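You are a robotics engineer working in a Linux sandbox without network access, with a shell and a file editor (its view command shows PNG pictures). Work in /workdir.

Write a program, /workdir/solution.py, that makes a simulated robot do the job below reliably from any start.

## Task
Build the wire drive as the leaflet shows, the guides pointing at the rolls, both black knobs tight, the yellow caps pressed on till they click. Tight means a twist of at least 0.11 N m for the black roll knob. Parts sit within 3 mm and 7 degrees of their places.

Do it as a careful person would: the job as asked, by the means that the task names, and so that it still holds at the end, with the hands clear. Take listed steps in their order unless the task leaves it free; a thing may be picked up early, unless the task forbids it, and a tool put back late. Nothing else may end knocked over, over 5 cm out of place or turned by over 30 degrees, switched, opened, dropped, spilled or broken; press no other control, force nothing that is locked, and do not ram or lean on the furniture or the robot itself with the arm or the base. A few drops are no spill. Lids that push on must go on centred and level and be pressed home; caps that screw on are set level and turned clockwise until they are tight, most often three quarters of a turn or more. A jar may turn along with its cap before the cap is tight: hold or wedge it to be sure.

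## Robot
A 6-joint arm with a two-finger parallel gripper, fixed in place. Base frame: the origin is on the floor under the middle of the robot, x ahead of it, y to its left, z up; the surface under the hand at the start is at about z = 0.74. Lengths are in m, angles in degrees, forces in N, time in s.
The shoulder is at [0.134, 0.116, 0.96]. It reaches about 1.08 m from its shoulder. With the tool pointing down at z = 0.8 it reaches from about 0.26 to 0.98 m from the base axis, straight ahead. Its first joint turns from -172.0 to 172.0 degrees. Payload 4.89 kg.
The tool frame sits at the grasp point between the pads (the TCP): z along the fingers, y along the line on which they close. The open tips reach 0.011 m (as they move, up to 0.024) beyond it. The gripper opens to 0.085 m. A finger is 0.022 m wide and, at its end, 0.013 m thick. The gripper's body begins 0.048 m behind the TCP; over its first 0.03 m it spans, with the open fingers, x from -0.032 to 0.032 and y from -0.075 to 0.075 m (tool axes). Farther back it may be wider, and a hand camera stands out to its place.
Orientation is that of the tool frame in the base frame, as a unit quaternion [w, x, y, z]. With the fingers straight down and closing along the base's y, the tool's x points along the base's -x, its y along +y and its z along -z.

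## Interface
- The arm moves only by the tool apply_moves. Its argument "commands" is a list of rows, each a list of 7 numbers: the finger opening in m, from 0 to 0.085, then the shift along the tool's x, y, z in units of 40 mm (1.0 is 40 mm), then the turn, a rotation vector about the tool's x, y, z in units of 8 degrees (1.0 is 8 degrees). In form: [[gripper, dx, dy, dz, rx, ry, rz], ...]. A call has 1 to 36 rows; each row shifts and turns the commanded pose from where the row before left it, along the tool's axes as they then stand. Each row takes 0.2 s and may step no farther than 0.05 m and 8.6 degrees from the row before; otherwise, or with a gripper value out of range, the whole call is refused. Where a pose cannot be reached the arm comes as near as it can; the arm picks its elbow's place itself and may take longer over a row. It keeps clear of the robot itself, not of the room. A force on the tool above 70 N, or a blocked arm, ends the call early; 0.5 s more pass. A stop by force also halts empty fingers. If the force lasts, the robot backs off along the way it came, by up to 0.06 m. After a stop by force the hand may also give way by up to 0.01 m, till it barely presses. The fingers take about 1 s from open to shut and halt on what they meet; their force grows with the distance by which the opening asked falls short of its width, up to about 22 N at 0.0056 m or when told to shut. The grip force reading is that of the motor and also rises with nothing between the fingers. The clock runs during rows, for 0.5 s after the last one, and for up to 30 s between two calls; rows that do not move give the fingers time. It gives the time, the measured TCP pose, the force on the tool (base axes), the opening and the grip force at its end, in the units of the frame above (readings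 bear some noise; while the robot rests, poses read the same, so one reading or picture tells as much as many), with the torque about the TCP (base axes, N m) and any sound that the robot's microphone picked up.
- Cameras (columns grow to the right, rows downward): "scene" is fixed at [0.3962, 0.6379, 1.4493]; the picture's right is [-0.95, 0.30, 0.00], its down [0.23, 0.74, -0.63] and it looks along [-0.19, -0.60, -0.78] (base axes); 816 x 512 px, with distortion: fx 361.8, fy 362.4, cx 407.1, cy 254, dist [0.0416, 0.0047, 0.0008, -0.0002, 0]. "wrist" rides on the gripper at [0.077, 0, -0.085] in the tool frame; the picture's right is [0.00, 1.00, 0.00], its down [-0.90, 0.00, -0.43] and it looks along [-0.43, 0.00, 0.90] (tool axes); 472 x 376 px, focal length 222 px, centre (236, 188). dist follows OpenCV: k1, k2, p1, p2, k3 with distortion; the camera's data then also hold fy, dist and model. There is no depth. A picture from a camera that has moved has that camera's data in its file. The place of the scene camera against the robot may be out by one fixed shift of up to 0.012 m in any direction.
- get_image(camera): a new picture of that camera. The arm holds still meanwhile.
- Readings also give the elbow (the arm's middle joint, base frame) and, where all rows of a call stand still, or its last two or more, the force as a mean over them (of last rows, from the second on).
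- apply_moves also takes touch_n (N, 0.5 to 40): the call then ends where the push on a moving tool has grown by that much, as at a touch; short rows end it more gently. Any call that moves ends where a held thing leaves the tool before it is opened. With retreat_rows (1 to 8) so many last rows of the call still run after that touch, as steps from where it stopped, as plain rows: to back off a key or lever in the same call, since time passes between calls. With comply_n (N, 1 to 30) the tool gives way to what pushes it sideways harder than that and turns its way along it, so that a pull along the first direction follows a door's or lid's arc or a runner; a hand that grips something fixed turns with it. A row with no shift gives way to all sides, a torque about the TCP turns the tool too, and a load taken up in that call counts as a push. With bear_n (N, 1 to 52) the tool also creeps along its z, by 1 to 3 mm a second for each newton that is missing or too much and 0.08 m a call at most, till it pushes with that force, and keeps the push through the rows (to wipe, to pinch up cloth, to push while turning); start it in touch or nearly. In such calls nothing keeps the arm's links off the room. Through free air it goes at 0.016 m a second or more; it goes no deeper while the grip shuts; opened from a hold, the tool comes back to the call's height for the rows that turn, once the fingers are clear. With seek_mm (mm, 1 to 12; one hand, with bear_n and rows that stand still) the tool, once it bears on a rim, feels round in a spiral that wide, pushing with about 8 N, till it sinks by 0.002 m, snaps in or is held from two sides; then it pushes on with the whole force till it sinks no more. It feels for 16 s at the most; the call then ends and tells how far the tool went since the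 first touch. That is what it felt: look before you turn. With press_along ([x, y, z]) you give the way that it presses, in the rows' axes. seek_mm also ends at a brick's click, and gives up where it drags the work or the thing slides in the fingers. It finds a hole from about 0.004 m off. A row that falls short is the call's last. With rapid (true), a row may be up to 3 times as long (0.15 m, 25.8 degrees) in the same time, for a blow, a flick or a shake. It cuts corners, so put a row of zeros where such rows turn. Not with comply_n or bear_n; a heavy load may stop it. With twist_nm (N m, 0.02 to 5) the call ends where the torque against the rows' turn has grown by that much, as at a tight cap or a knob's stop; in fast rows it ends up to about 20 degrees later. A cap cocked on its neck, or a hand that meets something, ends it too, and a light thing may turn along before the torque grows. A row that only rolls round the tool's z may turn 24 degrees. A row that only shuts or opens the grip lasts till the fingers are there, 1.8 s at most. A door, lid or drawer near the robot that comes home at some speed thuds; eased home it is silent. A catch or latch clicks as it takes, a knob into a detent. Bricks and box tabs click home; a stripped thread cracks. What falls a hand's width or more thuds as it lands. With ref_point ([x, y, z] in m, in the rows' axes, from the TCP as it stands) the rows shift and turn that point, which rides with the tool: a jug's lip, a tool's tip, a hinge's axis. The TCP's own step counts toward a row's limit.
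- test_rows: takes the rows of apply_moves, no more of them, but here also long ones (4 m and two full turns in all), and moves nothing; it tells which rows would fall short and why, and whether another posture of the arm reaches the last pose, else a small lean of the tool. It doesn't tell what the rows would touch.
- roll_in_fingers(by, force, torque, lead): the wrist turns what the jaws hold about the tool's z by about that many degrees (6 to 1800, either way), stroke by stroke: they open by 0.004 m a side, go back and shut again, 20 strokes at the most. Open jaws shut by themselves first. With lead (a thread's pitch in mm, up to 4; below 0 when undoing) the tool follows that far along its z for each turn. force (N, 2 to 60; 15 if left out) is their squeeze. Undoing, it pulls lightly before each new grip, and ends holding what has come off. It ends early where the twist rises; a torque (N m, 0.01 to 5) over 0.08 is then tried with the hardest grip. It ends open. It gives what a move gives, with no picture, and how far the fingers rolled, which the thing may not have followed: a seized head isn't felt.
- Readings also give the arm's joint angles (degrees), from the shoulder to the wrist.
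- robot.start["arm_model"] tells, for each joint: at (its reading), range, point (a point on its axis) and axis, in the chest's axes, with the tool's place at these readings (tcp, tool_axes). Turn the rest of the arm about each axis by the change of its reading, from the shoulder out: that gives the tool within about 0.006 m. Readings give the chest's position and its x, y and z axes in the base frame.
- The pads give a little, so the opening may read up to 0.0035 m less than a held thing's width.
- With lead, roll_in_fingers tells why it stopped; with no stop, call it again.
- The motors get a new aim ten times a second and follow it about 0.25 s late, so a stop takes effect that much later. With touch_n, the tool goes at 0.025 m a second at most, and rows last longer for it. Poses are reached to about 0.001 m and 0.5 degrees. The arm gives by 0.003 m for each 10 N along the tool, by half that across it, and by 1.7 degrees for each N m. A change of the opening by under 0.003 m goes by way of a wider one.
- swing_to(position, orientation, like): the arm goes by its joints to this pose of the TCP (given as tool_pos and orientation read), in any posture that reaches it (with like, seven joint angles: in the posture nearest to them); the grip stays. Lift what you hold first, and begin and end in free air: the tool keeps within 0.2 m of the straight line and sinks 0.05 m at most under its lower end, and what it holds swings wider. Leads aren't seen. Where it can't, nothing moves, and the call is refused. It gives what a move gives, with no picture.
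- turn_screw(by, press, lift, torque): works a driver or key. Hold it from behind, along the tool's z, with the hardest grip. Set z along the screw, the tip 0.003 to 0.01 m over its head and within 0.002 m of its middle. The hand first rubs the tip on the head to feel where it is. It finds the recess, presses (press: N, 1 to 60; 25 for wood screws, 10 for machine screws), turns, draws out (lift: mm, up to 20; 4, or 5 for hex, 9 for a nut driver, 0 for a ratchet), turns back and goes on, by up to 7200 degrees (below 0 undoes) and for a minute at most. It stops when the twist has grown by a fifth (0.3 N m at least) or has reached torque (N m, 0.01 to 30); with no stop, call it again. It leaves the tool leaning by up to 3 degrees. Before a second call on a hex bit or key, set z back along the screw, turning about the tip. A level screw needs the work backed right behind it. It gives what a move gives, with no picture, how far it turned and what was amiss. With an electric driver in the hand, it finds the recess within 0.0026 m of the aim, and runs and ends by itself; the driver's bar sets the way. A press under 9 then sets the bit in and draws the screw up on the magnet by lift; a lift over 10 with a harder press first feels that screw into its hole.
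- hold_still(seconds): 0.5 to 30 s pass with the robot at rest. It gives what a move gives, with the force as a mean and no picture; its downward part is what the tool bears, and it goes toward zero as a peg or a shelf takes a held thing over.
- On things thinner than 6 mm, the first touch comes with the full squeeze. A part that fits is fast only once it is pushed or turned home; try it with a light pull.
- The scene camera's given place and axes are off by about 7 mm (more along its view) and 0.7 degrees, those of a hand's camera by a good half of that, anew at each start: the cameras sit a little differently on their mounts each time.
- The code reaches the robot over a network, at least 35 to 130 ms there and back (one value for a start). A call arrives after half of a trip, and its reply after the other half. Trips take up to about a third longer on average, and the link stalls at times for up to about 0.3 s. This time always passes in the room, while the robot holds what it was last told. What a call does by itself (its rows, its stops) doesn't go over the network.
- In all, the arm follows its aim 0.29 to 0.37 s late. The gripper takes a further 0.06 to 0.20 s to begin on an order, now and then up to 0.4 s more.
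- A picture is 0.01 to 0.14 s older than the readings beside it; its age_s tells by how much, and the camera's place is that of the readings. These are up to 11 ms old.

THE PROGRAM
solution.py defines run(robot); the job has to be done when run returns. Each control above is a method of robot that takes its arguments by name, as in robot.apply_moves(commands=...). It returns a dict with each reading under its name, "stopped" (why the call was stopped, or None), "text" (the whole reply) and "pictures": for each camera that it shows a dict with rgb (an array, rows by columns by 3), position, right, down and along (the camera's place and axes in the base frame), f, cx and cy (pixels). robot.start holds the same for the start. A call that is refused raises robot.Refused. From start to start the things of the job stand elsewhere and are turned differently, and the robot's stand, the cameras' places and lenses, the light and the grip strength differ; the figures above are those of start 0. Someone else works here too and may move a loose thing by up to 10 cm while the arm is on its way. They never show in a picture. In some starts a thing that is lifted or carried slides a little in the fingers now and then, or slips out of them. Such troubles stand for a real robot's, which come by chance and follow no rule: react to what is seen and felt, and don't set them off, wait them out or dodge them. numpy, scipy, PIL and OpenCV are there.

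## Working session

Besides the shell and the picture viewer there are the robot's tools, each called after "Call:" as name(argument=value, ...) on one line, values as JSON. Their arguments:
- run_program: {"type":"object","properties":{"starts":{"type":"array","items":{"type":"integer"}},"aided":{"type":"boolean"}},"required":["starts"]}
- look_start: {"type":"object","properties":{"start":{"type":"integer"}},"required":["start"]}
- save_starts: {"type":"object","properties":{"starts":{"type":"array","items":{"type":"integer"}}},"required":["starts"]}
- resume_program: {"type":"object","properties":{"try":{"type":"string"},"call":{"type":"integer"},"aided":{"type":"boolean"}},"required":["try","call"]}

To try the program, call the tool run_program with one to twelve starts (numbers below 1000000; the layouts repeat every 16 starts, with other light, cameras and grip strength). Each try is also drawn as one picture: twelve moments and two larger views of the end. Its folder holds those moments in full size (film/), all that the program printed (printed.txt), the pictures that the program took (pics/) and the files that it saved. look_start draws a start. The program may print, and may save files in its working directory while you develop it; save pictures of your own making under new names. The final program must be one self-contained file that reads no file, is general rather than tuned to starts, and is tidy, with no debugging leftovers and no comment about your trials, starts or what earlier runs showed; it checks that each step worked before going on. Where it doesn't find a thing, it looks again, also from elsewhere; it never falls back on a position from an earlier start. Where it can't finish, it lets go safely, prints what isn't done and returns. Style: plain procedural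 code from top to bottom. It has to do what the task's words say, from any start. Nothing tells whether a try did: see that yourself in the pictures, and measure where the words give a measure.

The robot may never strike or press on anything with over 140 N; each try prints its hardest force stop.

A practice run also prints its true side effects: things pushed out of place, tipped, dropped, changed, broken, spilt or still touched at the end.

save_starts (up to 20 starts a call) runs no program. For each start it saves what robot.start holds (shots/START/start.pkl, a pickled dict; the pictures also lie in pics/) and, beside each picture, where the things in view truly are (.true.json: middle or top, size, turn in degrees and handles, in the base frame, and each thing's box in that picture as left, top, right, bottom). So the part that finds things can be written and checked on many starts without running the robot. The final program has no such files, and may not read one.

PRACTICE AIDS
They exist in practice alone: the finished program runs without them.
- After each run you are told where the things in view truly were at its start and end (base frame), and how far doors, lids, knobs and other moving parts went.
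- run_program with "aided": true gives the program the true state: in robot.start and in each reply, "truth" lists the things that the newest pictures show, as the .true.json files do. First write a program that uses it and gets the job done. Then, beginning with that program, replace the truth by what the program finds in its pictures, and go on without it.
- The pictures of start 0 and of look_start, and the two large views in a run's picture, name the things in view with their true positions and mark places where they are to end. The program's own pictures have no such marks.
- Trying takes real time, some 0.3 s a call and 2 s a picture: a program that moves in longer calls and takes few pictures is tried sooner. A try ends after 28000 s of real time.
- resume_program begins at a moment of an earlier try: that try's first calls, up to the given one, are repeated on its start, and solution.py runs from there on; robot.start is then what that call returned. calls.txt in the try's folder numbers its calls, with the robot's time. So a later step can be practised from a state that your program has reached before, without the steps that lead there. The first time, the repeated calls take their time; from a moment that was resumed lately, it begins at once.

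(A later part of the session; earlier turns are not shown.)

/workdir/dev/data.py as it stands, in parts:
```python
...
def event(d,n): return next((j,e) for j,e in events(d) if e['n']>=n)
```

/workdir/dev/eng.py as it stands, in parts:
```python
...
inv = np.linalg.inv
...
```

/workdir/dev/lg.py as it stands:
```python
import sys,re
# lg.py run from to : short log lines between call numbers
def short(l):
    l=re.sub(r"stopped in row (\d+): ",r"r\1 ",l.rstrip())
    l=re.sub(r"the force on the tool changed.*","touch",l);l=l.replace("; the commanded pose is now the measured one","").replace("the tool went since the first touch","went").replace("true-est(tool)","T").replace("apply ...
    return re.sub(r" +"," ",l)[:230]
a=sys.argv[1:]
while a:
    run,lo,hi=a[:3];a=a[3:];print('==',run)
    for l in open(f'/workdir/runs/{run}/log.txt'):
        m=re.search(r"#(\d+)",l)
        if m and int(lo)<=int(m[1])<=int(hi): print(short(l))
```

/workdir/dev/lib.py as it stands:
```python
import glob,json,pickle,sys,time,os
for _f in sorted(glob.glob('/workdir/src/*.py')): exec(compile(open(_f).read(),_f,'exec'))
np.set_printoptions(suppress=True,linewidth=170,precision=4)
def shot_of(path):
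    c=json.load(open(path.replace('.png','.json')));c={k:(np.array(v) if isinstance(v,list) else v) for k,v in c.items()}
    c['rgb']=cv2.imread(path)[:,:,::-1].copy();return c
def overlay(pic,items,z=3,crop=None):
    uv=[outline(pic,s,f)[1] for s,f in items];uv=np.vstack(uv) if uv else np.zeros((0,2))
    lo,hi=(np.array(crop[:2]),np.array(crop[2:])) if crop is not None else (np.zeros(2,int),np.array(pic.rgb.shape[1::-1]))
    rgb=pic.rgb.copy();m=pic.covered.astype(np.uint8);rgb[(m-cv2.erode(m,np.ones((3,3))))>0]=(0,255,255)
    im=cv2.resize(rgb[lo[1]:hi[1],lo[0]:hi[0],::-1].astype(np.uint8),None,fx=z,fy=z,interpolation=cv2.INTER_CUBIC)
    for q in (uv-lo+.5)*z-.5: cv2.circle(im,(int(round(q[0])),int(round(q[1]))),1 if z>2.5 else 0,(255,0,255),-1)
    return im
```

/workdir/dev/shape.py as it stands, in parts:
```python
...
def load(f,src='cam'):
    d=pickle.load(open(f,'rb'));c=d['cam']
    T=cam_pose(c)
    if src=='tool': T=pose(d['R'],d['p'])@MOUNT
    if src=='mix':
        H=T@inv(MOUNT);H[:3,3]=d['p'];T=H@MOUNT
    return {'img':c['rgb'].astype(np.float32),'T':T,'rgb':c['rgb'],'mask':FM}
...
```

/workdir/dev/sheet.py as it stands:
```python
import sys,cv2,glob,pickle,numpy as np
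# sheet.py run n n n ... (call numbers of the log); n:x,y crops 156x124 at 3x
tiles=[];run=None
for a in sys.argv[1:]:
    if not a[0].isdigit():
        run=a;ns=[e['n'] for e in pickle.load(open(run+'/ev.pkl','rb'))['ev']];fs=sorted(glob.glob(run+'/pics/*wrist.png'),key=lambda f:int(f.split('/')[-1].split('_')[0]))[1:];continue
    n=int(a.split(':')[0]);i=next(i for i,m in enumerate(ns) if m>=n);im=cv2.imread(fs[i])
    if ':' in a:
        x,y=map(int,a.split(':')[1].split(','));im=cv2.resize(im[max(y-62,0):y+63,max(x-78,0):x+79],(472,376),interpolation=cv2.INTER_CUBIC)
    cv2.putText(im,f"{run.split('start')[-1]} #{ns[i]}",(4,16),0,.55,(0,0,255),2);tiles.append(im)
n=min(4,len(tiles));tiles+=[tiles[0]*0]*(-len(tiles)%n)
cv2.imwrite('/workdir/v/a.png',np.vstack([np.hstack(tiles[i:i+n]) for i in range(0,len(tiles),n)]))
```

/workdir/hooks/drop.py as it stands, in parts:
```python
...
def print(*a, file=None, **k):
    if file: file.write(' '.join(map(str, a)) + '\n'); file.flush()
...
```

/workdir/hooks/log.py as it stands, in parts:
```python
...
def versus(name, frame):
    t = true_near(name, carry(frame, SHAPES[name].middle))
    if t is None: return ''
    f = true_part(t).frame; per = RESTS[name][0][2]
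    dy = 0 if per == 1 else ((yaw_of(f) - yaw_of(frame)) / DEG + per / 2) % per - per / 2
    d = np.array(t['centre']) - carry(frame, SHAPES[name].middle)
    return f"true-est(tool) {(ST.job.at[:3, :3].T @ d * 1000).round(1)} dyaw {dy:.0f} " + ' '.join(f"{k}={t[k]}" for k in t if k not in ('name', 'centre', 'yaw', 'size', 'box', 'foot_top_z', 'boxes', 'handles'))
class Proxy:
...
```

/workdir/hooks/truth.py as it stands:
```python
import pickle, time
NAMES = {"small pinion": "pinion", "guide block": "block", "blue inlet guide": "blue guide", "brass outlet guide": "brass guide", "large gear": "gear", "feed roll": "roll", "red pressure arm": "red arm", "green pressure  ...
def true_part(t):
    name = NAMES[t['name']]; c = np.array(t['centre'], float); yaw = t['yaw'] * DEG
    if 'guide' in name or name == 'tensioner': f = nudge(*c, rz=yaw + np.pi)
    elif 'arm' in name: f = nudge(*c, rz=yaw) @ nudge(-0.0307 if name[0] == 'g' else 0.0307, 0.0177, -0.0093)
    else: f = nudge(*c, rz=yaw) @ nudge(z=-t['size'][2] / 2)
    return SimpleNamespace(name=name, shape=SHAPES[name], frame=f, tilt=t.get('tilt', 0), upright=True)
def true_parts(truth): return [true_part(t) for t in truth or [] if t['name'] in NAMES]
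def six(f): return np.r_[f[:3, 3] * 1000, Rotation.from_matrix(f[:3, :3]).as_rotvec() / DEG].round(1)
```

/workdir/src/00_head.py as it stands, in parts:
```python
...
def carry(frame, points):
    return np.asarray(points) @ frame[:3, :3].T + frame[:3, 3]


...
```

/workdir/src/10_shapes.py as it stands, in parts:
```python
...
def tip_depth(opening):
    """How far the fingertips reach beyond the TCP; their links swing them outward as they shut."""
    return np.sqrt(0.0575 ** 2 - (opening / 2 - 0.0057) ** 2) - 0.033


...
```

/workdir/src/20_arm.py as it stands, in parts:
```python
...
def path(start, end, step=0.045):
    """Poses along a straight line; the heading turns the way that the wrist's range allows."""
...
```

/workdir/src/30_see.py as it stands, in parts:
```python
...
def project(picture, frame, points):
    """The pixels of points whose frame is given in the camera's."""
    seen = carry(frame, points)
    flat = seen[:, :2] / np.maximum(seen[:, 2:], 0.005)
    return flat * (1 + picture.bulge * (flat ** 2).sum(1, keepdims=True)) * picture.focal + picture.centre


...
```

```bash
cd /workdir && for r in 85 87 88; do echo == $r; grep -E "DROPPED|STRAY|!!|FETCH|put down|GAVE|SEAT" runs/019_start$r/log.txt | grep -v "test drop" | sed -E 's/true-est\(tool\)/T/; s/ +/ /g; s/cpu.*//; s/^ ?[0-9.]+ //' | cut -c1-125; done
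```

```text
== 85
#51 SEAT block True s0.62 [ 0. 0.3 -0.2 -0.7] T [-1.4 -0.6 -0. ] dyaw -0 tilt=0 
#72 SEAT pinion True s0.45 [-0.3 -0.1 -0.4 0. ] T [ 1.2 -0.6 0.3] dyaw 0 tilt=0 
#86 DROPPED gear [-79. -0.]
#101 STRAY gear True [-144. -36. -24.] sc0.37 s0.23 lean97 T [ 51.9 -10.4 17.5] dyaw 0 tilt=0
#101 grip FETCH lean97 t30 w40 o47 m-39
#103 !! pick_up the gear is no longer where it was seen 
#116 STRAY gear True [-153. -36. -23.] sc0.39 s0.22 lean91 T [ 44.4 -11.1 21.9] dyaw 0 tilt=0
#116 grip FETCH lean91 t15 w18 o32 m-9
#119 !! pick_up the gear is no longer where it was seen 
#132 STRAY gear True [-147. -37. -27.] sc0.34 s0.21 lean93 T [ 47.9 -10.3 16.1] dyaw 0 tilt=0
#132 grip FETCH lean93 t15 w40 o47 m-34
#134 !! pick_up the gear is no longer where it was seen 
#147 STRAY gear True [-149. -36. -30.] sc0.44 s0.20 lean90 T [ 45.4 -11.7 13.7] dyaw 0 tilt=0
#147 grip FETCH lean90 t-30 w50 o64 m-36
#150 !! pick_up the gear is no longer where it was seen 
#164 STRAY gear True [-153. -36. -23.] sc0.44 s0.21 lean92 T [ 44. -11.5 22.2] dyaw 0 tilt=0
#164 grip FETCH lean92 t0 w19 o33 m-27
#167 !! pick_up the gear is no longer where it was seen 
#180 STRAY gear True [-147. -36. -31.] sc0.43 s0.20 lean88 T [ 46.2 -10.9 13.3] dyaw 0 tilt=0
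#180 grip FETCH lean88 t-30 w50 o64 m-34
#183 !! pick_up the gear is no longer where it was seen 
#197 STRAY gear True [-150. -36. -34.] sc0.45 s0.19 lean85 T [ 42.7 -10.9 11.2] dyaw 0 tilt=0
#197 grip FETCH lean85 t15 w40 o47 m-31
#199 !! pick_up the gear is no longer where it was seen 
#199 GAVE UP gear the gear could not be fitted
#215 DROPPED gear [159. 80.]
#230 STRAY gear True [-157. -38. -24.] sc0.31 s0.23 lean88 T [40.4 -9.6 22.3] dyaw 0 tilt=0
#230 grip FETCH lean88 t15 w18 o32 m-5
#233 !! pick_up the gear is no longer where it was seen 
#246 STRAY gear True [-148. -37. -38.] sc0.38 s0.20 lean86 T [ 43.5 -10.4 6.3] dyaw 0 tilt=0
#246 grip FETCH lean86 t0 w9 o23 m-41
#248 !! pick_up the gear is no longer where it was seen 
#261 STRAY gear True [-146. -35. -26.] sc0.44 s0.21 lean89 T [ 49.8 -12.5 15.8] dyaw 0 tilt=0
#261 grip FETCH lean89 t30 w40 o47 m-34
#263 !! pick_up the gear is no longer where it was seen 
#276 STRAY gear True [-149. -35. -24.] sc0.40 s0.21 lean90 T [ 47.8 -12.4 18.9] dyaw 0 tilt=0
#276 grip FETCH lean90 t0 w18 o25 m-16
#279 !! pick_up the gear is no longer where it was seen 
#292 STRAY gear True [-167. -36. -27.] sc0.43 s0.22 lean90 T [ 29.6 -11.1 24. ] dyaw 0 tilt=0
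#292 grip FETCH lean90 t15 w50 o57 m-11
#295 !! pick_up the gear is no longer where it was seen 
#308 STRAY gear True [-161. -36. -28.] sc0.45 s0.24 lean87 T [ 35. -11.1 20.2] dyaw 0 tilt=0
#308 grip FETCH lean87 t15 w40 o47 m-31
#310 !! pick_up the gear is no longer where it was seen 
#323 STRAY gear True [-144. -38. -29.] sc0.40 s0.21 lean95 T [50.4 -9.9 12.7] dyaw 0 tilt=0
#323 grip FETCH lean95 t-30 w50 o64 m-37
#326 !! pick_up the gear is no longer where it was seen 
#326 GAVE UP gear the gear could not be fitted
#350 SEAT blue guide True s0.53 [-0.1 0.2 0.5 0. ] T [ 0.6 0.4 -0.6] dyaw -0 tilt=0 
#365 DROPPED brass guide [-205. 9.]
#380 STRAY brass guide True [-144. -40. -31.] sc0.29 s0.23 lean75 T [ 92.2 -34.5 -4.6] dyaw 56 tilt=150
#380 grip FETCH lean75 t15 w14 o28 m7
#382 !! pick_up the brass guide is no longer where it was seen 
#395 STRAY brass guide True [-153. -42. -14.] sc0.27 s0.34 lean12 T [ 90.4 -33.3 14.6] dyaw 70 tilt=150
#395 grip FETCH lean12 t0 w14 o28 m16
#397 !! pick_up the brass guide is no longer where it was seen 
#410 STRAY brass guide True [-136. -41. -24.] sc0.21 s0.22 lean73 T [102.4 -34.5 -1.1] dyaw -121 tilt=150
#410 grip FETCH lean73 t15 w14 o28 m9
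#412 !! pick_up the brass guide is no longer where it was seen 
#425 STRAY brass guide True [-168. -38. -16.] sc0.28 s0.33 lean13 T [ 76.4 -37.1 18.4] dyaw 61 tilt=150
#425 grip FETCH lean13 t0 w14 o28 m15
#427 !! pick_up the brass guide is no longer where it was seen 
#440 STRAY brass guide True [-164. -42. -17.] sc0.26 s0.34 lean15 T [ 79. -33.3 16.4] dyaw -117 tilt=150
#440 grip FETCH lean15 t0 w14 o28 m15
#442 !! pick_up the brass guide is no longer where it was seen 
#455 STRAY brass guide True [-164. -44. -19.] sc0.32 s0.34 lean2 T [ 77.8 -31.8 14.7] dyaw 67 tilt=150
#455 grip FETCH lean2 t0 w14 o28 m15
#457 !! pick_up the brass guide is no longer where it was seen 
#470 STRAY brass guide True [-152. -42. -11.] sc0.26 s0.32 lean4 T [ 92.5 -34. 16.1] dyaw 68 tilt=150
#470 grip FETCH lean4 t0 w14 o28 m15
#472 !! pick_up the brass guide is no longer where it was seen 
#472 GAVE UP brass guide the brass guide could not be fitted
#477 !! pick_up the knob is no longer where it was seen 
#516 SEAT knob True s0.59 [-0.1 -0.2 0.4 -0. ] T [ 0.7 -0.7 -1.3] dyaw 0 tilt=0 
#531 DROPPED red arm [68. 44.]
#546 STRAY red arm True [-159. -39. -13.] sc0.16 s0.25 lean91 T [-369.2 15.1 219.7] dyaw 128 tilt=0
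#546 grip FETCH lean91 t38 w28 o42 m-2
#549 !! pick_up the red arm is no longer where it was seen 
#562 STRAY red arm False [-161. -41. -8.] sc0.11 s0.26 lean85 T [-368.8 17.4 225.2] dyaw -55 tilt=0
#585 SEAT red arm True s0.58 [ 0.1 -0.1 0.4 0.7] T [ 0.6 2.1 -0.1] dyaw 0 tilt=0 
#588 grip FETCH lean0 t0 w15 o29 m14
#601 put down [387. 118. -63.]
#614 DROPPED green arm [-39. 66.]
#633 STRAY green arm True [-30. 110. 11.] sc0.79 s0.58 lean14 T [-0.6 -0.4 0.4] dyaw -0 tilt=15
#633 grip FETCH lean14 t-15 w29 o43 m4
#645 put down [-216. 135. -61.]
== 87
#50 SEAT block True s0.56 [-0.2 0.2 -0.2 0.1] T [-1.2 -0. 0. ] dyaw -0 tilt=0 
#63 DROPPED pinion [-173. 11.]
#78 STRAY pinion False [128. -41. 88.] sc-0.30 s0.16 lean92 T [335.1 57.1 16.5] dyaw 0 tilt=0
#80 grip FETCH lean180 t38 w28 o42 m-40
#82 !! pick_up the pinion is no longer where it was seen 
#85 grip FETCH lean180 t38 w28 o42 m-39
#87 !! pick_up the pinion is no longer where it was seen 
#90 grip FETCH lean180 t38 w28 o42 m-39
#92 !! pick_up the pinion is no longer where it was seen 
#95 grip FETCH lean180 t38 w28 o42 m-39
#97 !! pick_up the pinion is no longer where it was seen 
#146 !! locate the pinion was not found 
#146 GAVE UP pinion the pinion was not found
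#160 DROPPED gear [171. 48.]
#175 STRAY gear False [127. 20. -22.] sc0.01 s0.14 lean84 T [-10.7 -3.7 40.5] dyaw 0 tilt=20
#194 SEAT gear True s0.50 [-0.1 -0.2 0.4 -0. ] T [-1.3 -0.9 -0.3] dyaw 0 tilt=0 
#204 !! pick_up the fingers met something beside the gear 
#219 !! pick_up the gear is no longer where it was seen 
#234 !! pick_up the gear is no longer where it was seen 
#247 !! pick_up the gear is no longer where it was seen 
#272 !! pick_up the gear is no longer where it was seen 
#321 !! locate the gear was not found 
#321 GAVE UP gear the gear was not found
#345 SEAT blue guide True s0.45 [-0.3 -0.1 0.8 1.1] T [ 1.1 -1.1 -0.6] dyaw -0 tilt=0 
#360 DROPPED brass guide [300. 47.]
#375 STRAY brass guide False [113. 54. 7.] sc-0.23 s0.17 lean48 T [-80.4 18.7 113.5] dyaw -58 tilt=139
#377 grip FETCH lean0 t0 w14 o28 m13
#389 put down [348. 90. -65.]
#408 SEAT brass guide True s0.59 [-0.1 0.1 0. 1. ] T [-0.7 -0.5 -0.6] dyaw -0 tilt=150 
#437 SEAT knob True s0.33 [ 0.1 0.3 0.8 -0. ] T [-0.2 -1.6 -1.2] dyaw 0 tilt=0 
#440 grip FETCH lean0 t0 w57 o71 m11
#452 put down [-245. -15. -63.]
#471 SEAT red arm True s0.51 [ 0.8 0. 1.1 -0.2] T [ 1.2 -0.7 -0.1] dyaw -1 tilt=0 
#474 grip FETCH lean0 t0 w15 o29 m14
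#485 put down [418. 58. -63.]
#505 SEAT green arm True s0.48 [ 0.3 -0.4 0.4 -0. ] T [-2.3 -0.5 -0.1] dyaw 0 tilt=0 
#520 DROPPED tensioner [204. 14.]
#535 STRAY tensioner True [150. 32. -35.] sc0.26 s0.19 lean79 T [16.1 15.6 25.7] dyaw -11 tilt=65
#535 grip FETCH lean79 t30 w14 o28 m8
#537 !! pick_up the tensioner is no longer where it was seen 
#550 STRAY tensioner True [148. 31. -16.] sc0.25 s0.18 lean66 T [21.6 16. 43.9] dyaw 9 tilt=65
#550 grip FETCH lean66 t15 w14 o28 m10
#552 !! pick_up the tensioner is no longer where it was seen 
#565 STRAY tensioner True [145. 32. -25.] sc0.34 s0.22 lean85 T [15.5 14.8 37.3] dyaw -77 tilt=65
#565 grip FETCH lean85 t30 w14 o28 m7
#568 !! pick_up the tensioner is no longer where it was seen 
#581 STRAY tensioner True [130. -0. -25.] sc0.57 s0.18 lean81 T [ 1.4 47.1 43.4] dyaw -152 tilt=65
#581 grip FETCH lean81 t-52 w14 o28 m-4
#583 !! pick_up the tensioner is no longer where it was seen 
#596 STRAY tensioner True [124. -0. -31.] sc0.43 s0.16 lean83 T [-6.6 46.9 40.7] dyaw 100 tilt=65
#596 grip FETCH lean83 t-52 w14 o21 m-15
#598 !! pick_up the tensioner is no longer where it was seen 
#611 STRAY tensioner False [147. 38. 5.] sc0.21 s0.11 lean1 T [30.2 8.7 63.5] dyaw 147 tilt=65
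#632 SEAT tensioner True s0.29 [ 0.1 0.1 0. -0.1] T [-3.4 -1.7 -3.1] dyaw 1 tilt=17 
#681 !! locate the tensioner was not found 
#681 GAVE UP tensioner the tensioner was not found
#703 SEAT cap True s0.61 [0.2 0.3 0.4 0. ] T [-0.3 -1.2 -2.1] dyaw 0 tilt=0 
#725 SEAT cap True s0.67 [ 0.4 0.2 1. -0. ] T [-1.4 -1. -2.1] dyaw 0 tilt=0 
== 88
#51 SEAT block True s0.38 [ 0.2 -0.2 0.2 -0.2] T [-1.1 1.5 -0.2] dyaw -0 tilt=0 
#71 SEAT pinion True s0.36 [-0. 0.1 -0.3 0. ] T [-0.5 0.8 0.1] dyaw 0 tilt=0 
#82 !! fit_part the arm was stopped on its way: stopped in row 9: the held thing left the tool; the commanded pose is now the
#97 STRAY gear False [13. 0. 8.] sc-0.08 s0.16 lean87 T [-174.8 157.2 155.3] dyaw 0 tilt=0
#116 SEAT gear True s0.52 [-0.1 0.3 0.3 0.1] T [ 0. -0.5 -0.6] dyaw 0 tilt=0 
#119 grip FETCH lean0 t15 w49 o63 m13
#131 put down [-230. 33. -62.]
#152 SEAT gear True s0.56 [-0.4 -0.2 -0. -0. ] T [ 0.2 0.5 -0.6] dyaw 0 tilt=0 
#174 SEAT roll True s0.67 [0.4 0.6 0.6 0. ] T [-0.1 -0.5 -0.9] dyaw 0 tilt=0 
#195 SEAT roll True s0.69 [-0.5 -0. 0.5 -0.1] T [ 1.6 0.7 -0.9] dyaw 0 tilt=0 
#208 DROPPED blue guide [-67. 12.]
#223 STRAY blue guide False [-158. -0. -17.] sc-0.16 s0.11 lean38 
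#244 SEAT blue guide True s0.48 [-0.2 -0.1 0.6 0.6] T [-0.9 -1.2 -0.8] dyaw -0 tilt=30 
#247 grip FETCH lean0 t30 w56 o70 m7
#255 !! put_down the arm was stopped on its way: stopped in row 8: the held thing left the tool; the commanded pose is now th
#260 grip FETCH lean0 t30 w56 o70 m7
#273 put down [291. 59. -65.]
#287 DROPPED brass guide [-257. 17.]
#312 SEAT brass guide True s0.51 [-0.1 -0.3 -0.1 0.8] T [ 0.6 0.9 -0.8] dyaw -0 tilt=0 
#325 DROPPED knob [-263. 20.]
#340 !! bring_over the knob has slid in the fingers 0.0245
#345 put down [-199. -2. -61.]
#402 !! tighten the knob did not come tight 0.0237
#432 SEAT knob True s0.52 [ 0.2 -0.1 0.3 -0. ] T [-1.3 0.4 -1.5] dyaw 0 tilt=0 
#442 !! pick_up the fingers met something beside the red arm 
#451 !! pick_up the fingers met something beside the red arm 
#454 grip FETCH lean0 t0 w15 o29 m11
#467 put down [-239. -20. -63.]
#480 DROPPED red arm [75. 16.]
#495 STRAY red arm False [138. 36. -24.] sc0.27 s0.14 lean106 T [-25.7 6.3 54.3] dyaw 172 tilt=0
#514 SEAT red arm True s0.45 [0.1 0.3 0.4 0.9] T [-0.9 0.5 -0.3] dyaw 0 tilt=0 
#517 grip FETCH lean0 t0 w28 o42 m13
#529 put down [179. 6. -63.]
#539 !! bring_over the arm was stopped on its way: stopped in row 21: the held thing left the tool; the commanded pose is now
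#554 STRAY green arm False [123. 5. 36.] sc0.07 s0.08 lean63 T [-94.6 -1.5 150.3] dyaw 34 tilt=0
#575 SEAT green arm True s0.47 [-0.6 0. 0.3 -1.2] T [ 1.2 0. -0.3] dyaw -1 tilt=0 
#578 grip FETCH lean0 t0 w56 o70 m14
#590 put down [345. 33. -65.]
#602 !! bring_over the arm was stopped on its way: stopped in row 2: the held thing left the tool; the commanded pose is now 
#627 SEAT tensioner True s0.42 [-0. -0.4 -0.6 -0. ] T [-0.1 1.3 -0.3] dyaw -0 tilt=0 
#641 DROPPED tensioner [-10. 59.]
#660 STRAY tensioner False [151. 101. 25.] sc0.55 s0.05 lean7 T [147.5 -73.6 -71.8] dyaw -103 tilt=49
#708 !! locate the tensioner was not found 
#708 GAVE UP tensioner the tensioner was not found
#733 SEAT cap True s0.58 [ 0.1 -0.1 0.1 0. ] T [-0.7 0.9 -2.4] dyaw 0 tilt=0 
#748 DROPPED cap [70. 88.]
#767 STRAY cap True [76. 77. 18.] sc0.87 s0.53 lean94 T [ 0.7 -0.8 -0.2] dyaw 0 tilt=84
#767 !! choose_grip the cap lies where it can't be gripped 
#780 STRAY cap True [76. 77. 18.] sc0.88 s0.53 lean92 T [ 1. -0.9 -0.3] dyaw 0 tilt=84
#780 !! choose_grip the cap lies where it can't be gripped 
#793 STRAY cap True [76. 78. 20.] sc0.87 s0.27 lean60 T [ 1.8 -2.2 1.6] dyaw 0 tilt=84
#793 !! choose_grip the cap lies where it can't be gripped 
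#806 STRAY cap True [76. 77. 18.] sc0.87 s0.55 lean94 T [ 0.9 -0.6 -0.1] dyaw 0 tilt=84
#806 !! choose_grip the cap lies where it can't be gripped 
#819 STRAY cap True [76. 77. 18.] sc0.87 s0.55 lean87 T [ 0.8 -0.7 -0.5] dyaw 0 tilt=84
#819 !! choose_grip the cap lies where it can't be gripped 
#832 STRAY cap True [75. 76. 19.] sc0.87 s0.29 lean47 T [ 0.3 -0.4 0.5] dyaw 0 tilt=84
#832 !! choose_grip the cap lies where it can't be gripped 
#845 STRAY cap True [75. 77. 20.] sc0.89 s0.28 lean53 T [ 0.5 -0.6 1.6] dyaw 0 tilt=84
#845 !! choose_grip the cap lies where it can't be gripped 
#845 GAVE UP cap the cap could not be fitted
```

```bash
cd /workdir && python3 dev/lg.py 019_start87 622 632 019_start88 618 627 019_start87 336 345 019_start88 236 244 019_start85 342 350; grep -h "left the tool" runs/01[578]_*/log.txt | grep -c apply_moves; for d in runs/01[5789]_*; do n=$(grep "left the tool" $d/log.txt | grep -c apply_moves); m=$(grep -c "has slid" $d/log.txt); g=$(grep -c " grip " $d/log.txt); echo -n "${d#*start}:$n,$m/$g "; done
```

```text
== 019_start87
1903.8 #624 hold slid 0.2 turned 0.3 s0.43 op14.3 T [ 0.4 -0.9 0.2] dyaw -0 tilt=0
1906.9 #627 {'touch_n': 4} uv [-68. 129. 35.] op 0.0143 F [0.1, -0.3, -0.4] r6 touch
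1912.0 #628 laid [-1.3 2.1] [-1.4 0.1 -1. 0.1 -0.6 0.1]
1912.0 #629 hold slid 1.8 turned 0.6 s0.12 op14.3 T [-2.3 -2.9 -5.4] dyaw 1 tilt=12
1912.0 #629 lowered [ 0.3 -1.2 -1.3 0.1 -0. 0.1]
1915.9 #632 SEAT tensioner True s0.29 [ 0.1 0.1 0. -0.1] T [-3.4 -1.7 -3.1] dyaw 1 tilt=17 cpu 724
== 019_start88
1490.1 #622 {'touch_n': 4} uv [-70. 126. 37.] op 0.0147 F [0.1, -0.2, -0.7] r7 touch
1495.7 #623 laid [0.4 2.2] [ 0.4 -0.3 -0.5 -0.3 -0. -0.1]
1495.7 #624 hold slid 1.6 turned 0.8 s0.32 op14.7 T [ 0.5 0.5 -1.3] dyaw 0 tilt=3
1495.7 #624 lowered [-1.3 -0.1 0.1 -0.3 -0.8 -0.1]
1499.9 #627 SEAT tensioner True s0.42 [-0. -0.4 -0.6 -0. ] T [-0.1 1.3 -0.3] dyaw -0 tilt=0 cpu 212
== 019_start87
1058.2 #337 hold slid 0.3 turned 0.0 s0.34 op14.5 T [ 1.4 -1. 0.2] dyaw -0 tilt=1
1061.3 #340 {'touch_n': 4} uv [-116. 19. 33.] op 0.0145 F [0.6, 0.9, -0.1] r6 touch
1066.4 #341 laid [-1. 2.1] [-0.4 0.3 0.1 -0.1 -0.3 -0.1]
1066.4 #342 hold slid 2.3 turned 0.7 s0.26 op14.5 T [ 3.2 -0.9 -3.2] dyaw -0 tilt=7
1066.4 #342 lowered [-2.8 -0.5 0.4 -0.1 -1. -0.1]
1070.3 #345 SEAT blue guide True s0.45 [-0.3 -0.1 0.8 1.1] T [ 1.1 -1.1 -0.6] dyaw -0 tilt=0 cpu 486
== 019_start88
 518.2 #236 hold slid 0.2 turned 0.1 s0.30 op14.4 T [-0.3 -1. -0.7] dyaw -0 tilt=31
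 521.7 #239 {'touch_n': 4} uv [-116. 19. 31.] op 0.0144 F [1.7, 1.5, 0.0] r6 touch
 527.0 #240 laid [-0.6 1.2] [-0.2 0. 1.6 0.2 0.2 -0.1]
 527.0 #241 hold slid 1.1 turned 0.5 s0.31 op14.4 T [ 1.1 -0.8 -2.1] dyaw -0 tilt=30
 527.0 #241 lowered [-1.3 -0.3 1.8 0.2 -0.3 -0.1]
 531.1 #244 SEAT blue guide True s0.48 [-0.2 -0.1 0.6 0.6] T [-0.9 -1.2 -0.8] dyaw -0 tilt=30 cpu 124
== 019_start85
1212.9 #345 {'touch_n': 4} uv [-115. 17. 33.] op 0.0143 F [-0.9, 0.3, 0.1] r8 touch
1218.3 #346 laid [-0.6 2.7] [-0.5 0.1 -1.2 -0.5 0.5 -0.2]
1218.3 #347 hold slid 1.4 turned 0.5 s0.33 op14.3 T [ 2.3 0.7 -2.6] dyaw 0 tilt=7
1218.3 #347 lowered [-1.7 0.3 -1. -0.5 -0. -0.2]
1222.1 #350 SEAT blue guide True s0.53 [-0.1 0.2 0.5 0. ] T [ 0.6 0.4 -0.6] dyaw -0 tilt=0 cpu 752
5
32:0,0/16 33:0,0/21 34:2,0/23 36:1,0/15 37:0,0/20 41:0,0/21 43:0,0/19 46:0,0/19 49:0,0/19 50:1,1/1 51:0,0/18 52:0,0/21 54:0,0/20 55:0,0/18 56:0,0/21 58:0,0/18 60:0,0/17 61:0,0/17 62:0,0/21 63:0,1/17 64:0,1/10 65:0,0/8 67:1,0/13 68:0,0/0 72:0,0/11 76:0,4/12 77:0,0/24 78:0,2/23 80:0,0/4 81:0,0/9 82:0,0/2 83:0,0/5 85:0,0/35 86:0,0/3 87:0,0/31 88:4,1/33 89:0,0/3 90:0,0/2 
```

```bash
cd /workdir && cat > dev/t18.py <<'E'
exec(open('/workdir/dev/data.py').read())
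import re
for d in sorted(glob.glob('runs/018_*')+glob.glob('runs/019_*')+glob.glob('runs/02*')):
    if not os.path.exists(d+'/ev.pkl'): continue
    D=pickle.load(open(d+'/ev.pkl','rb'));L=open(d+'/log.txt').read().split('\n')
    for i,l in enumerate(L):
        m=re.search(r"#(\d+)\s+laid \[(.*?)\]",l)
        if not m: continue
        n=int(m[1]);e=next(e for e in D['ev'] if e['n']>n and e['held'])
        name,hold,w=e['held'];c=carry(inv(hold),[[.011,0,tip_depth(w)],[-.011,0,tip_depth(w)]])*1000;c=c[c[:,0].argmax()]
        before=[x for x in L[:i] if 'hold slid' in x][-1];T=re.search(r"tool\) \[(.*?)\]",before)
        after=next(x for x in L[i:] if 'hold slid' in x);seat=next((x for x in L[i:i+6] if 'SEAT' in x),'')
        print(d[-2:],f"{name:11} padfront {c[0]:.1f} z {c[2]:.1f} laid [{m[2]}] Tbefore [{T and T[1]}]",'after',re.findall(r"tool\) (\[.*?\])",after),re.findall(r"tilt=(\d+)",before+after+seat))
E
sed -i '1s/^/import os\n/' dev/t18.py; OMP_NUM_THREADS=1 python3 dev/t18.py
```

```text
64 blue guide  padfront -14.2 z -4.1 laid [-0.4  2.1] Tbefore [-0.6  0.7  1. ] after ['[0.8 1.  0.2]'] ['1', '0']
64 blue guide  padfront -14.1 z -4.5 laid [-0.5  1.6] Tbefore [-0.4  0.5  0.5] after ['[-1.2  0.8  0.1]'] ['1', '1', '0']
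64 brass guide padfront -13.9 z -4.9 laid [-0.1  1.7] Tbefore [ 1.5 -1.3 -0.9] after ['[ 1.7 -1.5 -1.1]'] ['0', '0', '0']
64 tensioner   padfront -15.4 z -4.8 laid [-0.5  1.7] Tbefore [1.4 1.5 1.3] after ['[-0.2  0.7  0.9]'] ['1', '0']
64 tensioner   padfront -15.2 z -4.9 laid [-0.7  1.8] Tbefore [1.5 1.5 1.4] after ['[ 2.5  0.7 -0.3]'] ['0', '6', '0']
64 tensioner   padfront -14.9 z -5.3 laid [0.2 2. ] Tbefore [1.5 1.5 0.9] after ['[ 2.1  0.8 -1.8]'] ['0', '8', '0']
65 blue guide  padfront -13.4 z -4.8 laid [-0.2  2.4] Tbefore [ 0.1 -1.5  0.1] after ['[ 0.4 -1.   0.4]'] ['0', '0', '0']
65 brass guide padfront -14.4 z -5.4 laid [0.  1.8] Tbefore [ 0.4  1.5 -0.3] after ['[ 0.4  0.8 -0.5]'] ['0', '1', '0']
65 tensioner   padfront -16.9 z -5.8 laid [0.8 2.7] Tbefore [ 0.  -0.9  0. ] after ['[-0.6 -0.3 -0.1]'] ['2', '4', '0']
65 tensioner   padfront -16.0 z -6.3 laid [0.4 2.4] Tbefore [-0.7 -0.1  0.4] after ['[-0.4 -0.9  0.2]'] ['3', '2', '0']
67 blue guide  padfront -15.4 z -4.9 laid [-0.6  2.1] Tbefore [-0.2  0.4 -0.8] after ['[ 0.1 -0.1 -0.8]'] ['1', '1', '0']
67 brass guide padfront -14.0 z -4.5 laid [0.2 2.4] Tbefore [ 1.7 -0.8 -0.8] after ['[ 1.6 -1.1 -1. ]'] ['0', '0', '0']
67 tensioner   padfront -15.6 z -4.8 laid [-0.5  2.2] Tbefore [0.7 0.9 0.3] after ['[1.2 0.4 0.6]'] ['0', '0']
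67 tensioner   padfront -15.8 z -5.6 laid [-0.5  1.7] Tbefore [ 1.7  1.  -0. ] after ['[1.2 0.5 0.8]'] ['0', '0']
67 tensioner   padfront -14.0 z -4.4 laid [-0.7  2.7] Tbefore [1.8 1.  0.5] after ['[1.7 1.  0.6]'] ['59', '59', '60']
67 tensioner   padfront -16.3 z -5.4 laid [0.4 1.4] Tbefore [1.4 0.7 1.1] after ['[1.9 0.4 0.9]'] ['0', '0']
67 tensioner   padfront -16.9 z -4.3 laid [-0.1  1.4] Tbefore [0.7 1.5 0.4] after ['[1.4 1.2 0.4]'] ['0', '0']
67 tensioner   padfront -17.2 z -4.5 laid [0.9 3.4] Tbefore [0.7 1.2 0.1] after ['[1.4 0.9 0.6]'] ['0', '0', '0']
72 blue guide  padfront -13.6 z -5.4 laid [0.5 2.8] Tbefore [0.9 0.  0.4] after ['[ 1.6  0.  -0.3]'] ['1', '1', '0']
72 brass guide padfront -14.2 z -4.7 laid [-0.4  2.1] Tbefore [-0.4  0.1 -0.1] after ['[-0.8 -0.3 -0.8]'] ['0', '6', '0']
72 tensioner   padfront -15.6 z -4.9 laid [-0.   2.1] Tbefore [ 0.4 -1.2  0.5] after ['[ 2.2 -2.1 -1.8]'] ['0', '6', '0']
72 tensioner   padfront -15.9 z -5.8 laid [-0.5  2.9] Tbefore [ 0.5 -1.4  0.8] after ['[ 0.9 -1.7 -5.9]'] ['0', '14', '14']
76 blue guide  padfront -14.3 z -4.9 laid [0.1 1.8] Tbefore [ 0.7 -0.4  0.8] after ['[ 0.8 -1.8  0.3]'] ['0', '0']
76 blue guide  padfront -14.8 z -5.6 laid [-0.1  2.3] Tbefore [ 1.5 -0.3 -0. ] after ['[ 1.  -0.2  0.3]'] ['0', '0', '0']
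76 brass guide padfront -14.0 z -5.3 laid [-0.2  1.8] Tbefore [-1.7 -0.6 -0. ] after ['[-0.2 -1.1 -2.7]'] ['0', '14', '21']
76 tensioner   padfront -16.0 z -5.3 laid [1.6 2.8] Tbefore [-0.3 -1.4 -0. ] after ['[ 1.2 -1.5 -0.4]'] ['3', '0', '0']
76 tensioner   padfront -16.5 z -5.5 laid [0.  2.4] Tbefore [ 0.4 -0.8  0.1] after ['[ 1.5 -1.5 -0.7]'] ['1', '5', '0']
77 blue guide  padfront -15.4 z -5.5 laid [0.1 2.2] Tbefore [-0.3  0.4 -0.7] after ['[-0.9  0.3 -0.1]'] ['0', '6', '0']
77 brass guide padfront -14.9 z -6.2 laid [-0.3  2.5] Tbefore [1.5 0.1 0.1] after ['[ 1.2  0.8 -0.4]'] ['90', '89']
77 brass guide padfront -13.5 z -4.2 laid [-0.   2.5] Tbefore [ 1.9 -0.1 -1. ] after ['[1.2 0.9 0. ]'] ['89', '90']
77 brass guide padfront -14.5 z -6.2 laid [-0.3  1.6] Tbefore [ 1.5  0.3 -0.3] after ['[ 1.3  0.5 -0.2]'] ['90', '89']
77 brass guide padfront -14.5 z -4.8 laid [-1.3  2.6] Tbefore [ 1.6  0.3 -0.2] after ['[1.1 0.6 0. ]'] ['89', '90']
77 brass guide padfront -14.7 z -5.8 laid [0.3 2.4] Tbefore [ 1.2  0.4 -0.2] after ['[1.9 0.5 0. ]'] ['89', '90']
77 brass guide padfront -14.1 z -4.1 laid [-0.1  1.9] Tbefore [ 1.3  0.2 -0.2] after ['[ 1.9  0.4 -0.2]'] ['90', '90']
77 brass guide padfront -14.0 z -3.8 laid [-0.2  2.4] Tbefore [ 2.2  0.1 -0.6] after ['[ 1.7 -1.1 -1. ]'] ['90', '90', '90']
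77 tensioner   padfront -14.7 z -5.3 laid [-0.2  2.4] Tbefore [0.  0.7 1.2] after ['[0.8 1.1 0.7]'] ['0', '0']
77 tensioner   padfront -14.3 z -5.8 laid [-0.6  2.1] Tbefore [0.9 0.9 0.6] after ['[0.3 1.2 1. ]'] ['0', '0']
77 tensioner   padfront -16.5 z -4.9 laid [-0.4  1.8] Tbefore [0.1 1.1 0.2] after ['[0.3 0.8 0.6]'] ['0', '0']
77 tensioner   padfront -17.1 z -5.4 laid [-0.4  2.1] Tbefore [0.3 0.3 0.4] after ['[0.3 1.2 0.4]'] ['1', '3', '0']
77 tensioner   padfront -14.7 z -4.7 laid [0.3 2.5] Tbefore [0.3 1.7 0.9] after ['[1.  1.1 0.3]'] ['0', '0']
77 tensioner   padfront -15.7 z -3.9 laid [0.  1.8] Tbefore [-0.   1.1  0.2] after ['[1.  0.8 0.7]'] ['0', '0']
77 tensioner   padfront -15.1 z -4.0 laid [0.3 2.5] Tbefore [0.4 0.6 0.9] after ['[0.9 0.6 0.7]'] ['0', '0']
77 tensioner   padfront -14.0 z -5.4 laid [0.3 2.3] Tbefore [0.6 1.4 0.2] after ['[1.1 0.6 0.3]'] ['0', '0']
77 tensioner   padfront -16.4 z -3.3 laid [0.3 2.8] Tbefore [0.1 1.2 0. ] after ['[0.8 0.8 0.6]'] ['0', '0']
77 tensioner   padfront -15.5 z -4.3 laid [0.2 1.8] Tbefore [0.1 0.5 1.1] after ['[0.9 0.9 0.8]'] ['0', '0']
77 tensioner   padfront -15.4 z -5.2 laid [0.3 2.6] Tbefore [0.1 1.  0.8] after ['[1.  0.5 0.7]'] ['0', '0']Traceback (most recent call last):
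  File "/workdir/dev/t18.py", line 10, in <module>
    n=int(m[1]);e=next(e for e in D['ev'] if e['n']>n and e['held'])
                  ~~~~^^^^^^^^^^^^^^^^^^^^^^^^^^^^^^^^^^^^^^^^^^^^^^
StopIteration
```

```bash
cd /workdir && python3 dev/lg.py 019_start87 64 68 019_start87 79 83 019_start87 195 219 019_start88 326 340 | cut -c1-190; python3 dev/sheet.py runs/019_start85 88 90 runs/019_start87 80 82 197 219 runs/019_start88 652 331
```

```text
== 019_start87
== 019_start87
 202.7 #80 inspect pinion [-173. 12.] f0.55 s0.51 c0.12 v1.00 q8.2 -> pinion* [-172. 11.] f0.61 s0.44 c0.15 v1.00 q8.6 T [-1.7 -0.1 0.4] dyaw 0 tilt=0
 202.7 #80 grip FETCH lean180 t38 w28 o42 m-40
 231.9 #82 follow False T [0.3 1.7 0.2] dyaw 0 tilt=0
 231.9 #82 !! pick_up the pinion is no longer where it was seen
== 019_start87
 570.7 #197 inspect gear [152. 18.] f0.62 s0.37 c0.17 v1.00 q6.6 -> gear [153. 18.] f0.57 s0.29 c0.20 v1.00 q5.4 T [ 1.1 -0.6 -7.4] dyaw 0 tilt=20
 570.7 #197 grip final lean0 t0 w18 o32 m15
 575.9 #199 follow True T [ 2.1 -0.9 -7.3] dyaw 0 tilt=20
 579.0 #202 {'touch_n': 8} uv [156. 20. -25.] op 0.0317 F [0.5, -0.7, 0.5] r5 touch
 584.0 #204 !! pick_up the fingers met something beside the gear
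 588.9 #207 inspect gear [155. 18.] f0.57 s0.29 c0.20 v1.00 q5.4 -> None
 594.3 #209 survey (-0.11, 0.03, -80, 0.28, 35, 15) 13
 600.6 #211 survey (0, -0.06, 0, 0.26, 30, 10) 14
 611.0 #213 inspect gear [156. 21.] f0.55 s0.54 c0.14 v0.42 q1.5 -> None
 617.6 #215 survey (0.11, 0.03, 80, 0.28, 35, 15) 14
 626.0 #217 inspect gear [149. 16.] f0.57 s0.33 c0.21 v1.00 q5.7 -> gear [152. 17.] f0.59 s0.30 c0.21 v1.00 q5.7 T [ 1.1 -1.9 -6.3] dyaw 0 tilt=19
 626.0 #217 grip final lean0 t0 w18 o32 m15
 632.2 #219 follow False T [-1.7 -1.4 -6.3] dyaw 0 tilt=19
 632.2 #219 !! pick_up the gear is no longer where it was seen
== 019_start88
 707.1 #330 inspect knob [395. -6.] f0.81 s0.56 c0.00 v1.00 q10.8 -> knob [395. -6.] f0.79 s0.59 c0.00 v1.00 q11.2 T [-0.5 1. -0.5] dyaw 0 tilt=0
 707.1 #330 grip final lean0 t0 w25 o39 m17
 710.4 #332 follow True T [-0.2 1. -0.5] dyaw 0 tilt=0
 718.2 #337 hold slid 0.2 turned 0.0 s0.43 op24.5 T [-0.2 1.3 -1.5] dyaw 0 tilt=0
 724.0 #340 hold slid 1.8 turned 0.2 s0.33 op24.5 T [-1.9 1.4 1.5] dyaw 0 tilt=0
 724.0 #340 !! bring_over the knob has slid in the fingers 0.0245
```

View /workdir/v/a.png

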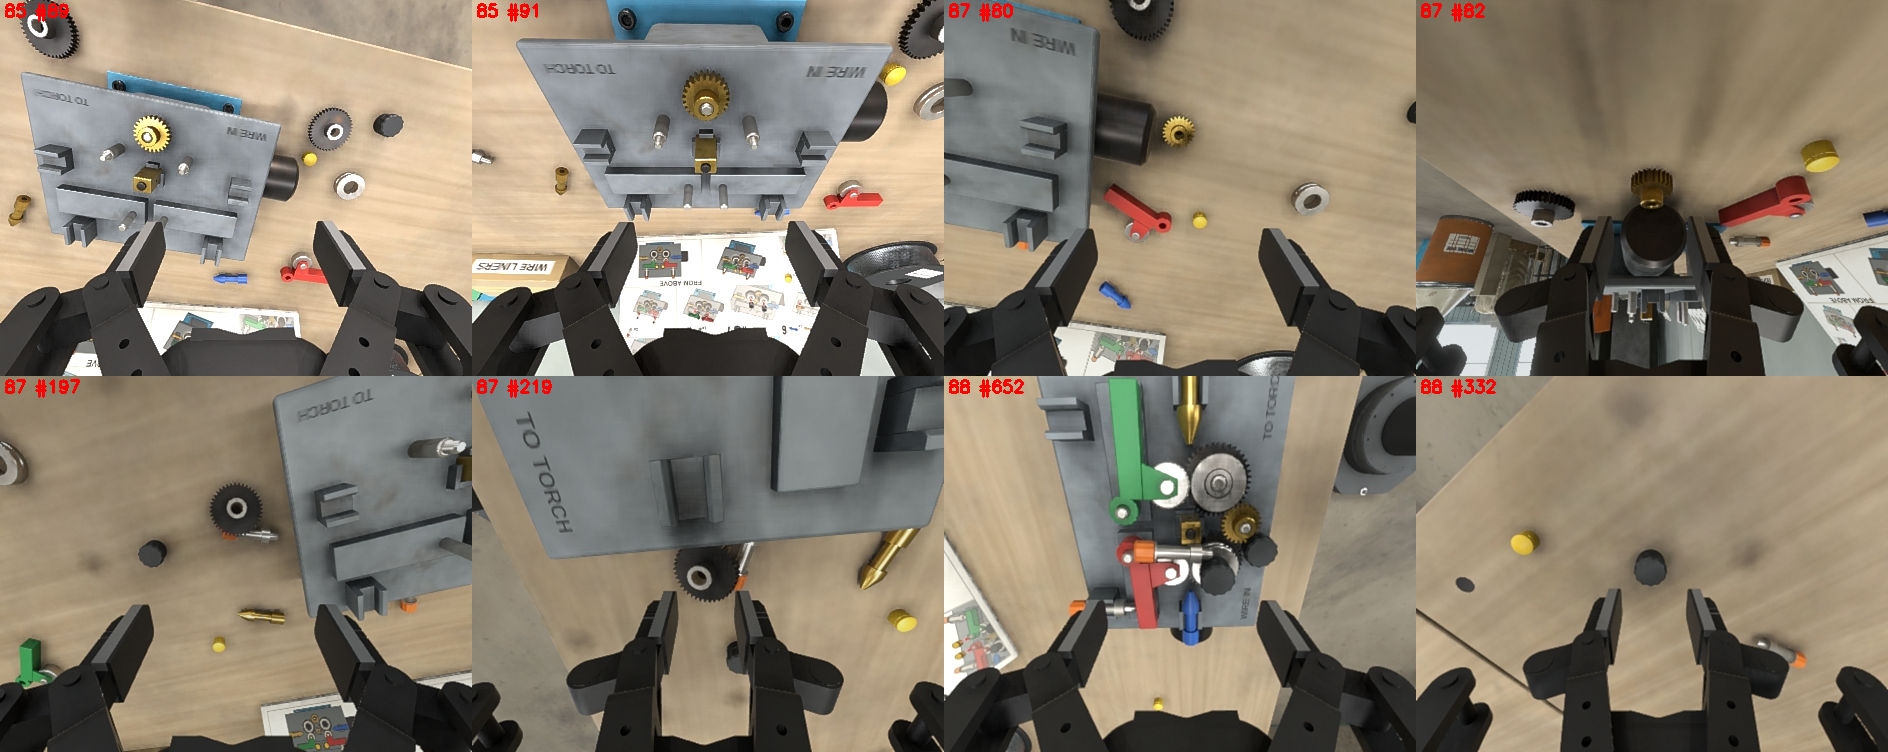

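```bash
cd /workdir && python3 dev/lg.py 019_start88 341 412 | cut -c1-215 | head -42; grep -h -A3 "touch_n': 5" runs/017_start5[456]/log.txt | grep -E "uv \[ ?-?(1[01][0-9]|[67][0-9])\. +(1[0-9]|2[0-9]|1[23][0-9])\. " | cut -c1-150 | head -14
```

```text
== 019_start88
 729.2 #343 {'touch_n': 3} uv [-198. -1. -35.] op 0.0245 F [0.2, -0.4, 0.1] r6 touch
 734.7 #345 put down [-199. -2. -61.]
 739.7 #347 inspect knob [-381. -17.] f0.82 s0.62 c0.00 v1.00 q10.6 -> knob [-381. -17.] f0.80 s0.61 c0.00 v1.00 q11.5 T [-1.3 0.6 -0.5] dyaw 0 tilt=180
 739.7 #347 grip final lean0 t0 w25 o39 m17
 743.1 #349 follow True T [-0.8 0.5 -0.5] dyaw 0 tilt=180
 751.0 #354 hold slid 0.1 turned 0.3 s0.37 op23.7 T [-0.9 -0.2 -1.4] dyaw 0 tilt=180
 756.4 #357 hold slid 0.1 turned 0.2 s0.33 op23.7 T [-0.4 0.6 -1.2] dyaw 0 tilt=180
 758.0 #359 {'touch_n': 4} uv [-33. 1. 65.] op 0.0237 F [0.1, -0.3, 1.5] r2 touch
 759.3 #360 {'bear_n': 8, 'seek_mm': 3} uv [-36. -0. 64.] op 0.0237 F [-1.5, 2.1, 7.9] went: [0.0019, 0.0026, 0.0]
 776.7 #361 {'bear_n': 8, 'seek_mm': 3} uv [-39. -0. 64.] op 0.0237 F [-4.0, 0.4, 8.7] went: [0.0017, 0.0025, 0.0]
 793.8 #362 hold slid 0.3 turned 0.4 s0.28 op23.7 T [-0.2 0. -1.2] dyaw 0 tilt=180
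 793.8 #362 lowered [-1.6 6.2 8.3 0.1 0.7 -1.2]
 793.8 #363 roll_in_fingers {'by': 1800, 'force': 15, 'torque': 0.16, 'lead': 1.0} uv [-37. 2. 62.] op 0.0 F [-0.2, -0.6, 0.5] fingers rolled: 120.0 | strokes: 2 | stopped: the grip shut on nothing
 822.1 #368 roll_in_fingers {'by': 1800, 'force': 15, 'torque': 0.16, 'lead': 1.0} uv [-32. 0. 63.] op 0.0 F [0.2, 0.3, -0.6] fingers rolled: 0.0 | strokes: 0 | stopped: the jaws are shut, and hold nothing
 831.6 #373 roll_in_fingers {'by': 1800, 'force': 15, 'torque': 0.16, 'lead': 1.0} uv [-33. 0. 61.] op 0.0 F [0.0, 0.3, -0.3] fingers rolled: 0.0 | strokes: 0 | stopped: the jaws are shut, and hold nothing
 841.1 #378 roll_in_fingers {'by': 1800, 'force': 15, 'torque': 0.16, 'lead': 1.0} uv [-32. 0. 63.] op 0.0 F [0.6, 0.2, -0.5] fingers rolled: 0.0 | strokes: 0 | stopped: the jaws are shut, and hold nothing
 850.6 #383 roll_in_fingers {'by': 1800, 'force': 15, 'torque': 0.16, 'lead': 1.0} uv [-33. 0. 62.] op 0.0 F [0.2, 0.3, 0.8] fingers rolled: 0.0 | strokes: 0 | stopped: the jaws are shut, and hold nothing
 860.1 #388 roll_in_fingers {'by': 1800, 'force': 15, 'torque': 0.16, 'lead': 1.0} uv [-33. 1. 62.] op 0.0 F [-0.7, 0.2, -0.1] fingers rolled: 0.0 | strokes: 0 | stopped: the jaws are shut, and hold nothing
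 869.5 #393 roll_in_fingers {'by': 1800, 'force': 15, 'torque': 0.16, 'lead': 1.0} uv [-32. 0. 62.] op 0.0 F [-1.8, 0.4, 0.4] fingers rolled: 0.0 | strokes: 0 | stopped: the jaws are shut, and hold nothing
 879.0 #398 roll_in_fingers {'by': 1800, 'force': 15, 'torque': 0.16, 'lead': 1.0} uv [-32. 0. 62.] op 0.0 F [0.5, 0.1, -1.4] fingers rolled: 0.0 | strokes: 0 | stopped: the jaws are shut, and hold nothing
 888.5 #402 !! tighten the knob did not come tight 0.0237
 894.0 #405 inspect knob [-199. -2.] f0.79 s0.33 c0.00 v1.00 q6.2 -> knob [-198. -1.] f0.79 s0.65 c0.00 v1.00 q12.2 T [-1.1 1.1 -0.5] dyaw 0 tilt=0
 894.0 #405 grip final lean0 t0 w25 o39 m16
 899.4 #407 follow True T [-0.8 -0.6 -0.5] dyaw 0 tilt=0
 905.8 #411 hold slid 0.1 turned 0.1 s0.46 op24.8 T [-0.6 -0.5 -1.5] dyaw 0 tilt=0
```

```bash
cd /workdir && cat > dev/crop.py <<'E'
import sys
exec(open('/workdir/dev/data.py').read())
# crop.py run n:name ... : 3x crops round the true place of the named part (nearest to the picture's middle)
tiles=[]
for a in sys.argv[1:]:
    if not a[0].isdigit(): run='runs/'+a;continue
    n,name=a.split(':');job,e=event(run,int(n));p=e['pic']()
    px=[project(p,inv(p.camera),np.array([t['centre']]))[0] for t in e['truth'] if NAMES.get(t['name'],'').startswith(name)]
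    x,y=min(px,key=lambda q:norm(q-[236,188])).astype(int);x=int(np.clip(x,50,421));y=int(np.clip(y,50,325))
    im=cv2.resize(cv2.imread(e['file'])[y-50:y+50,x-50:x+50],(300,300),interpolation=cv2.INTER_CUBIC)
    cv2.putText(im,f"{job.k} #{e['n']}",(4,16),0,.55,(0,0,255),2);tiles.append(im)
n=min(6,len(tiles));tiles+=[tiles[0]*0]*(-len(tiles)%n)
cv2.imwrite('/workdir/v/a.png',np.vstack([np.hstack(tiles[i:i+n]) for i in range(0,len(tiles),n)]))
E
OMP_NUM_THREADS=1 python3 dev/crop.py 019_start88 347:knob 349:knob 354:knob 405:knob 407:knob 411:knob
```

```text
Traceback (most recent call last):
  File "/workdir/dev/crop.py", line 7, in <module>
    n,name=a.split(':');job,e=event(run,int(n));p=e['pic']()
    ^^^^^^
ValueError: not enough values to unpack (expected 2, got 1)
```

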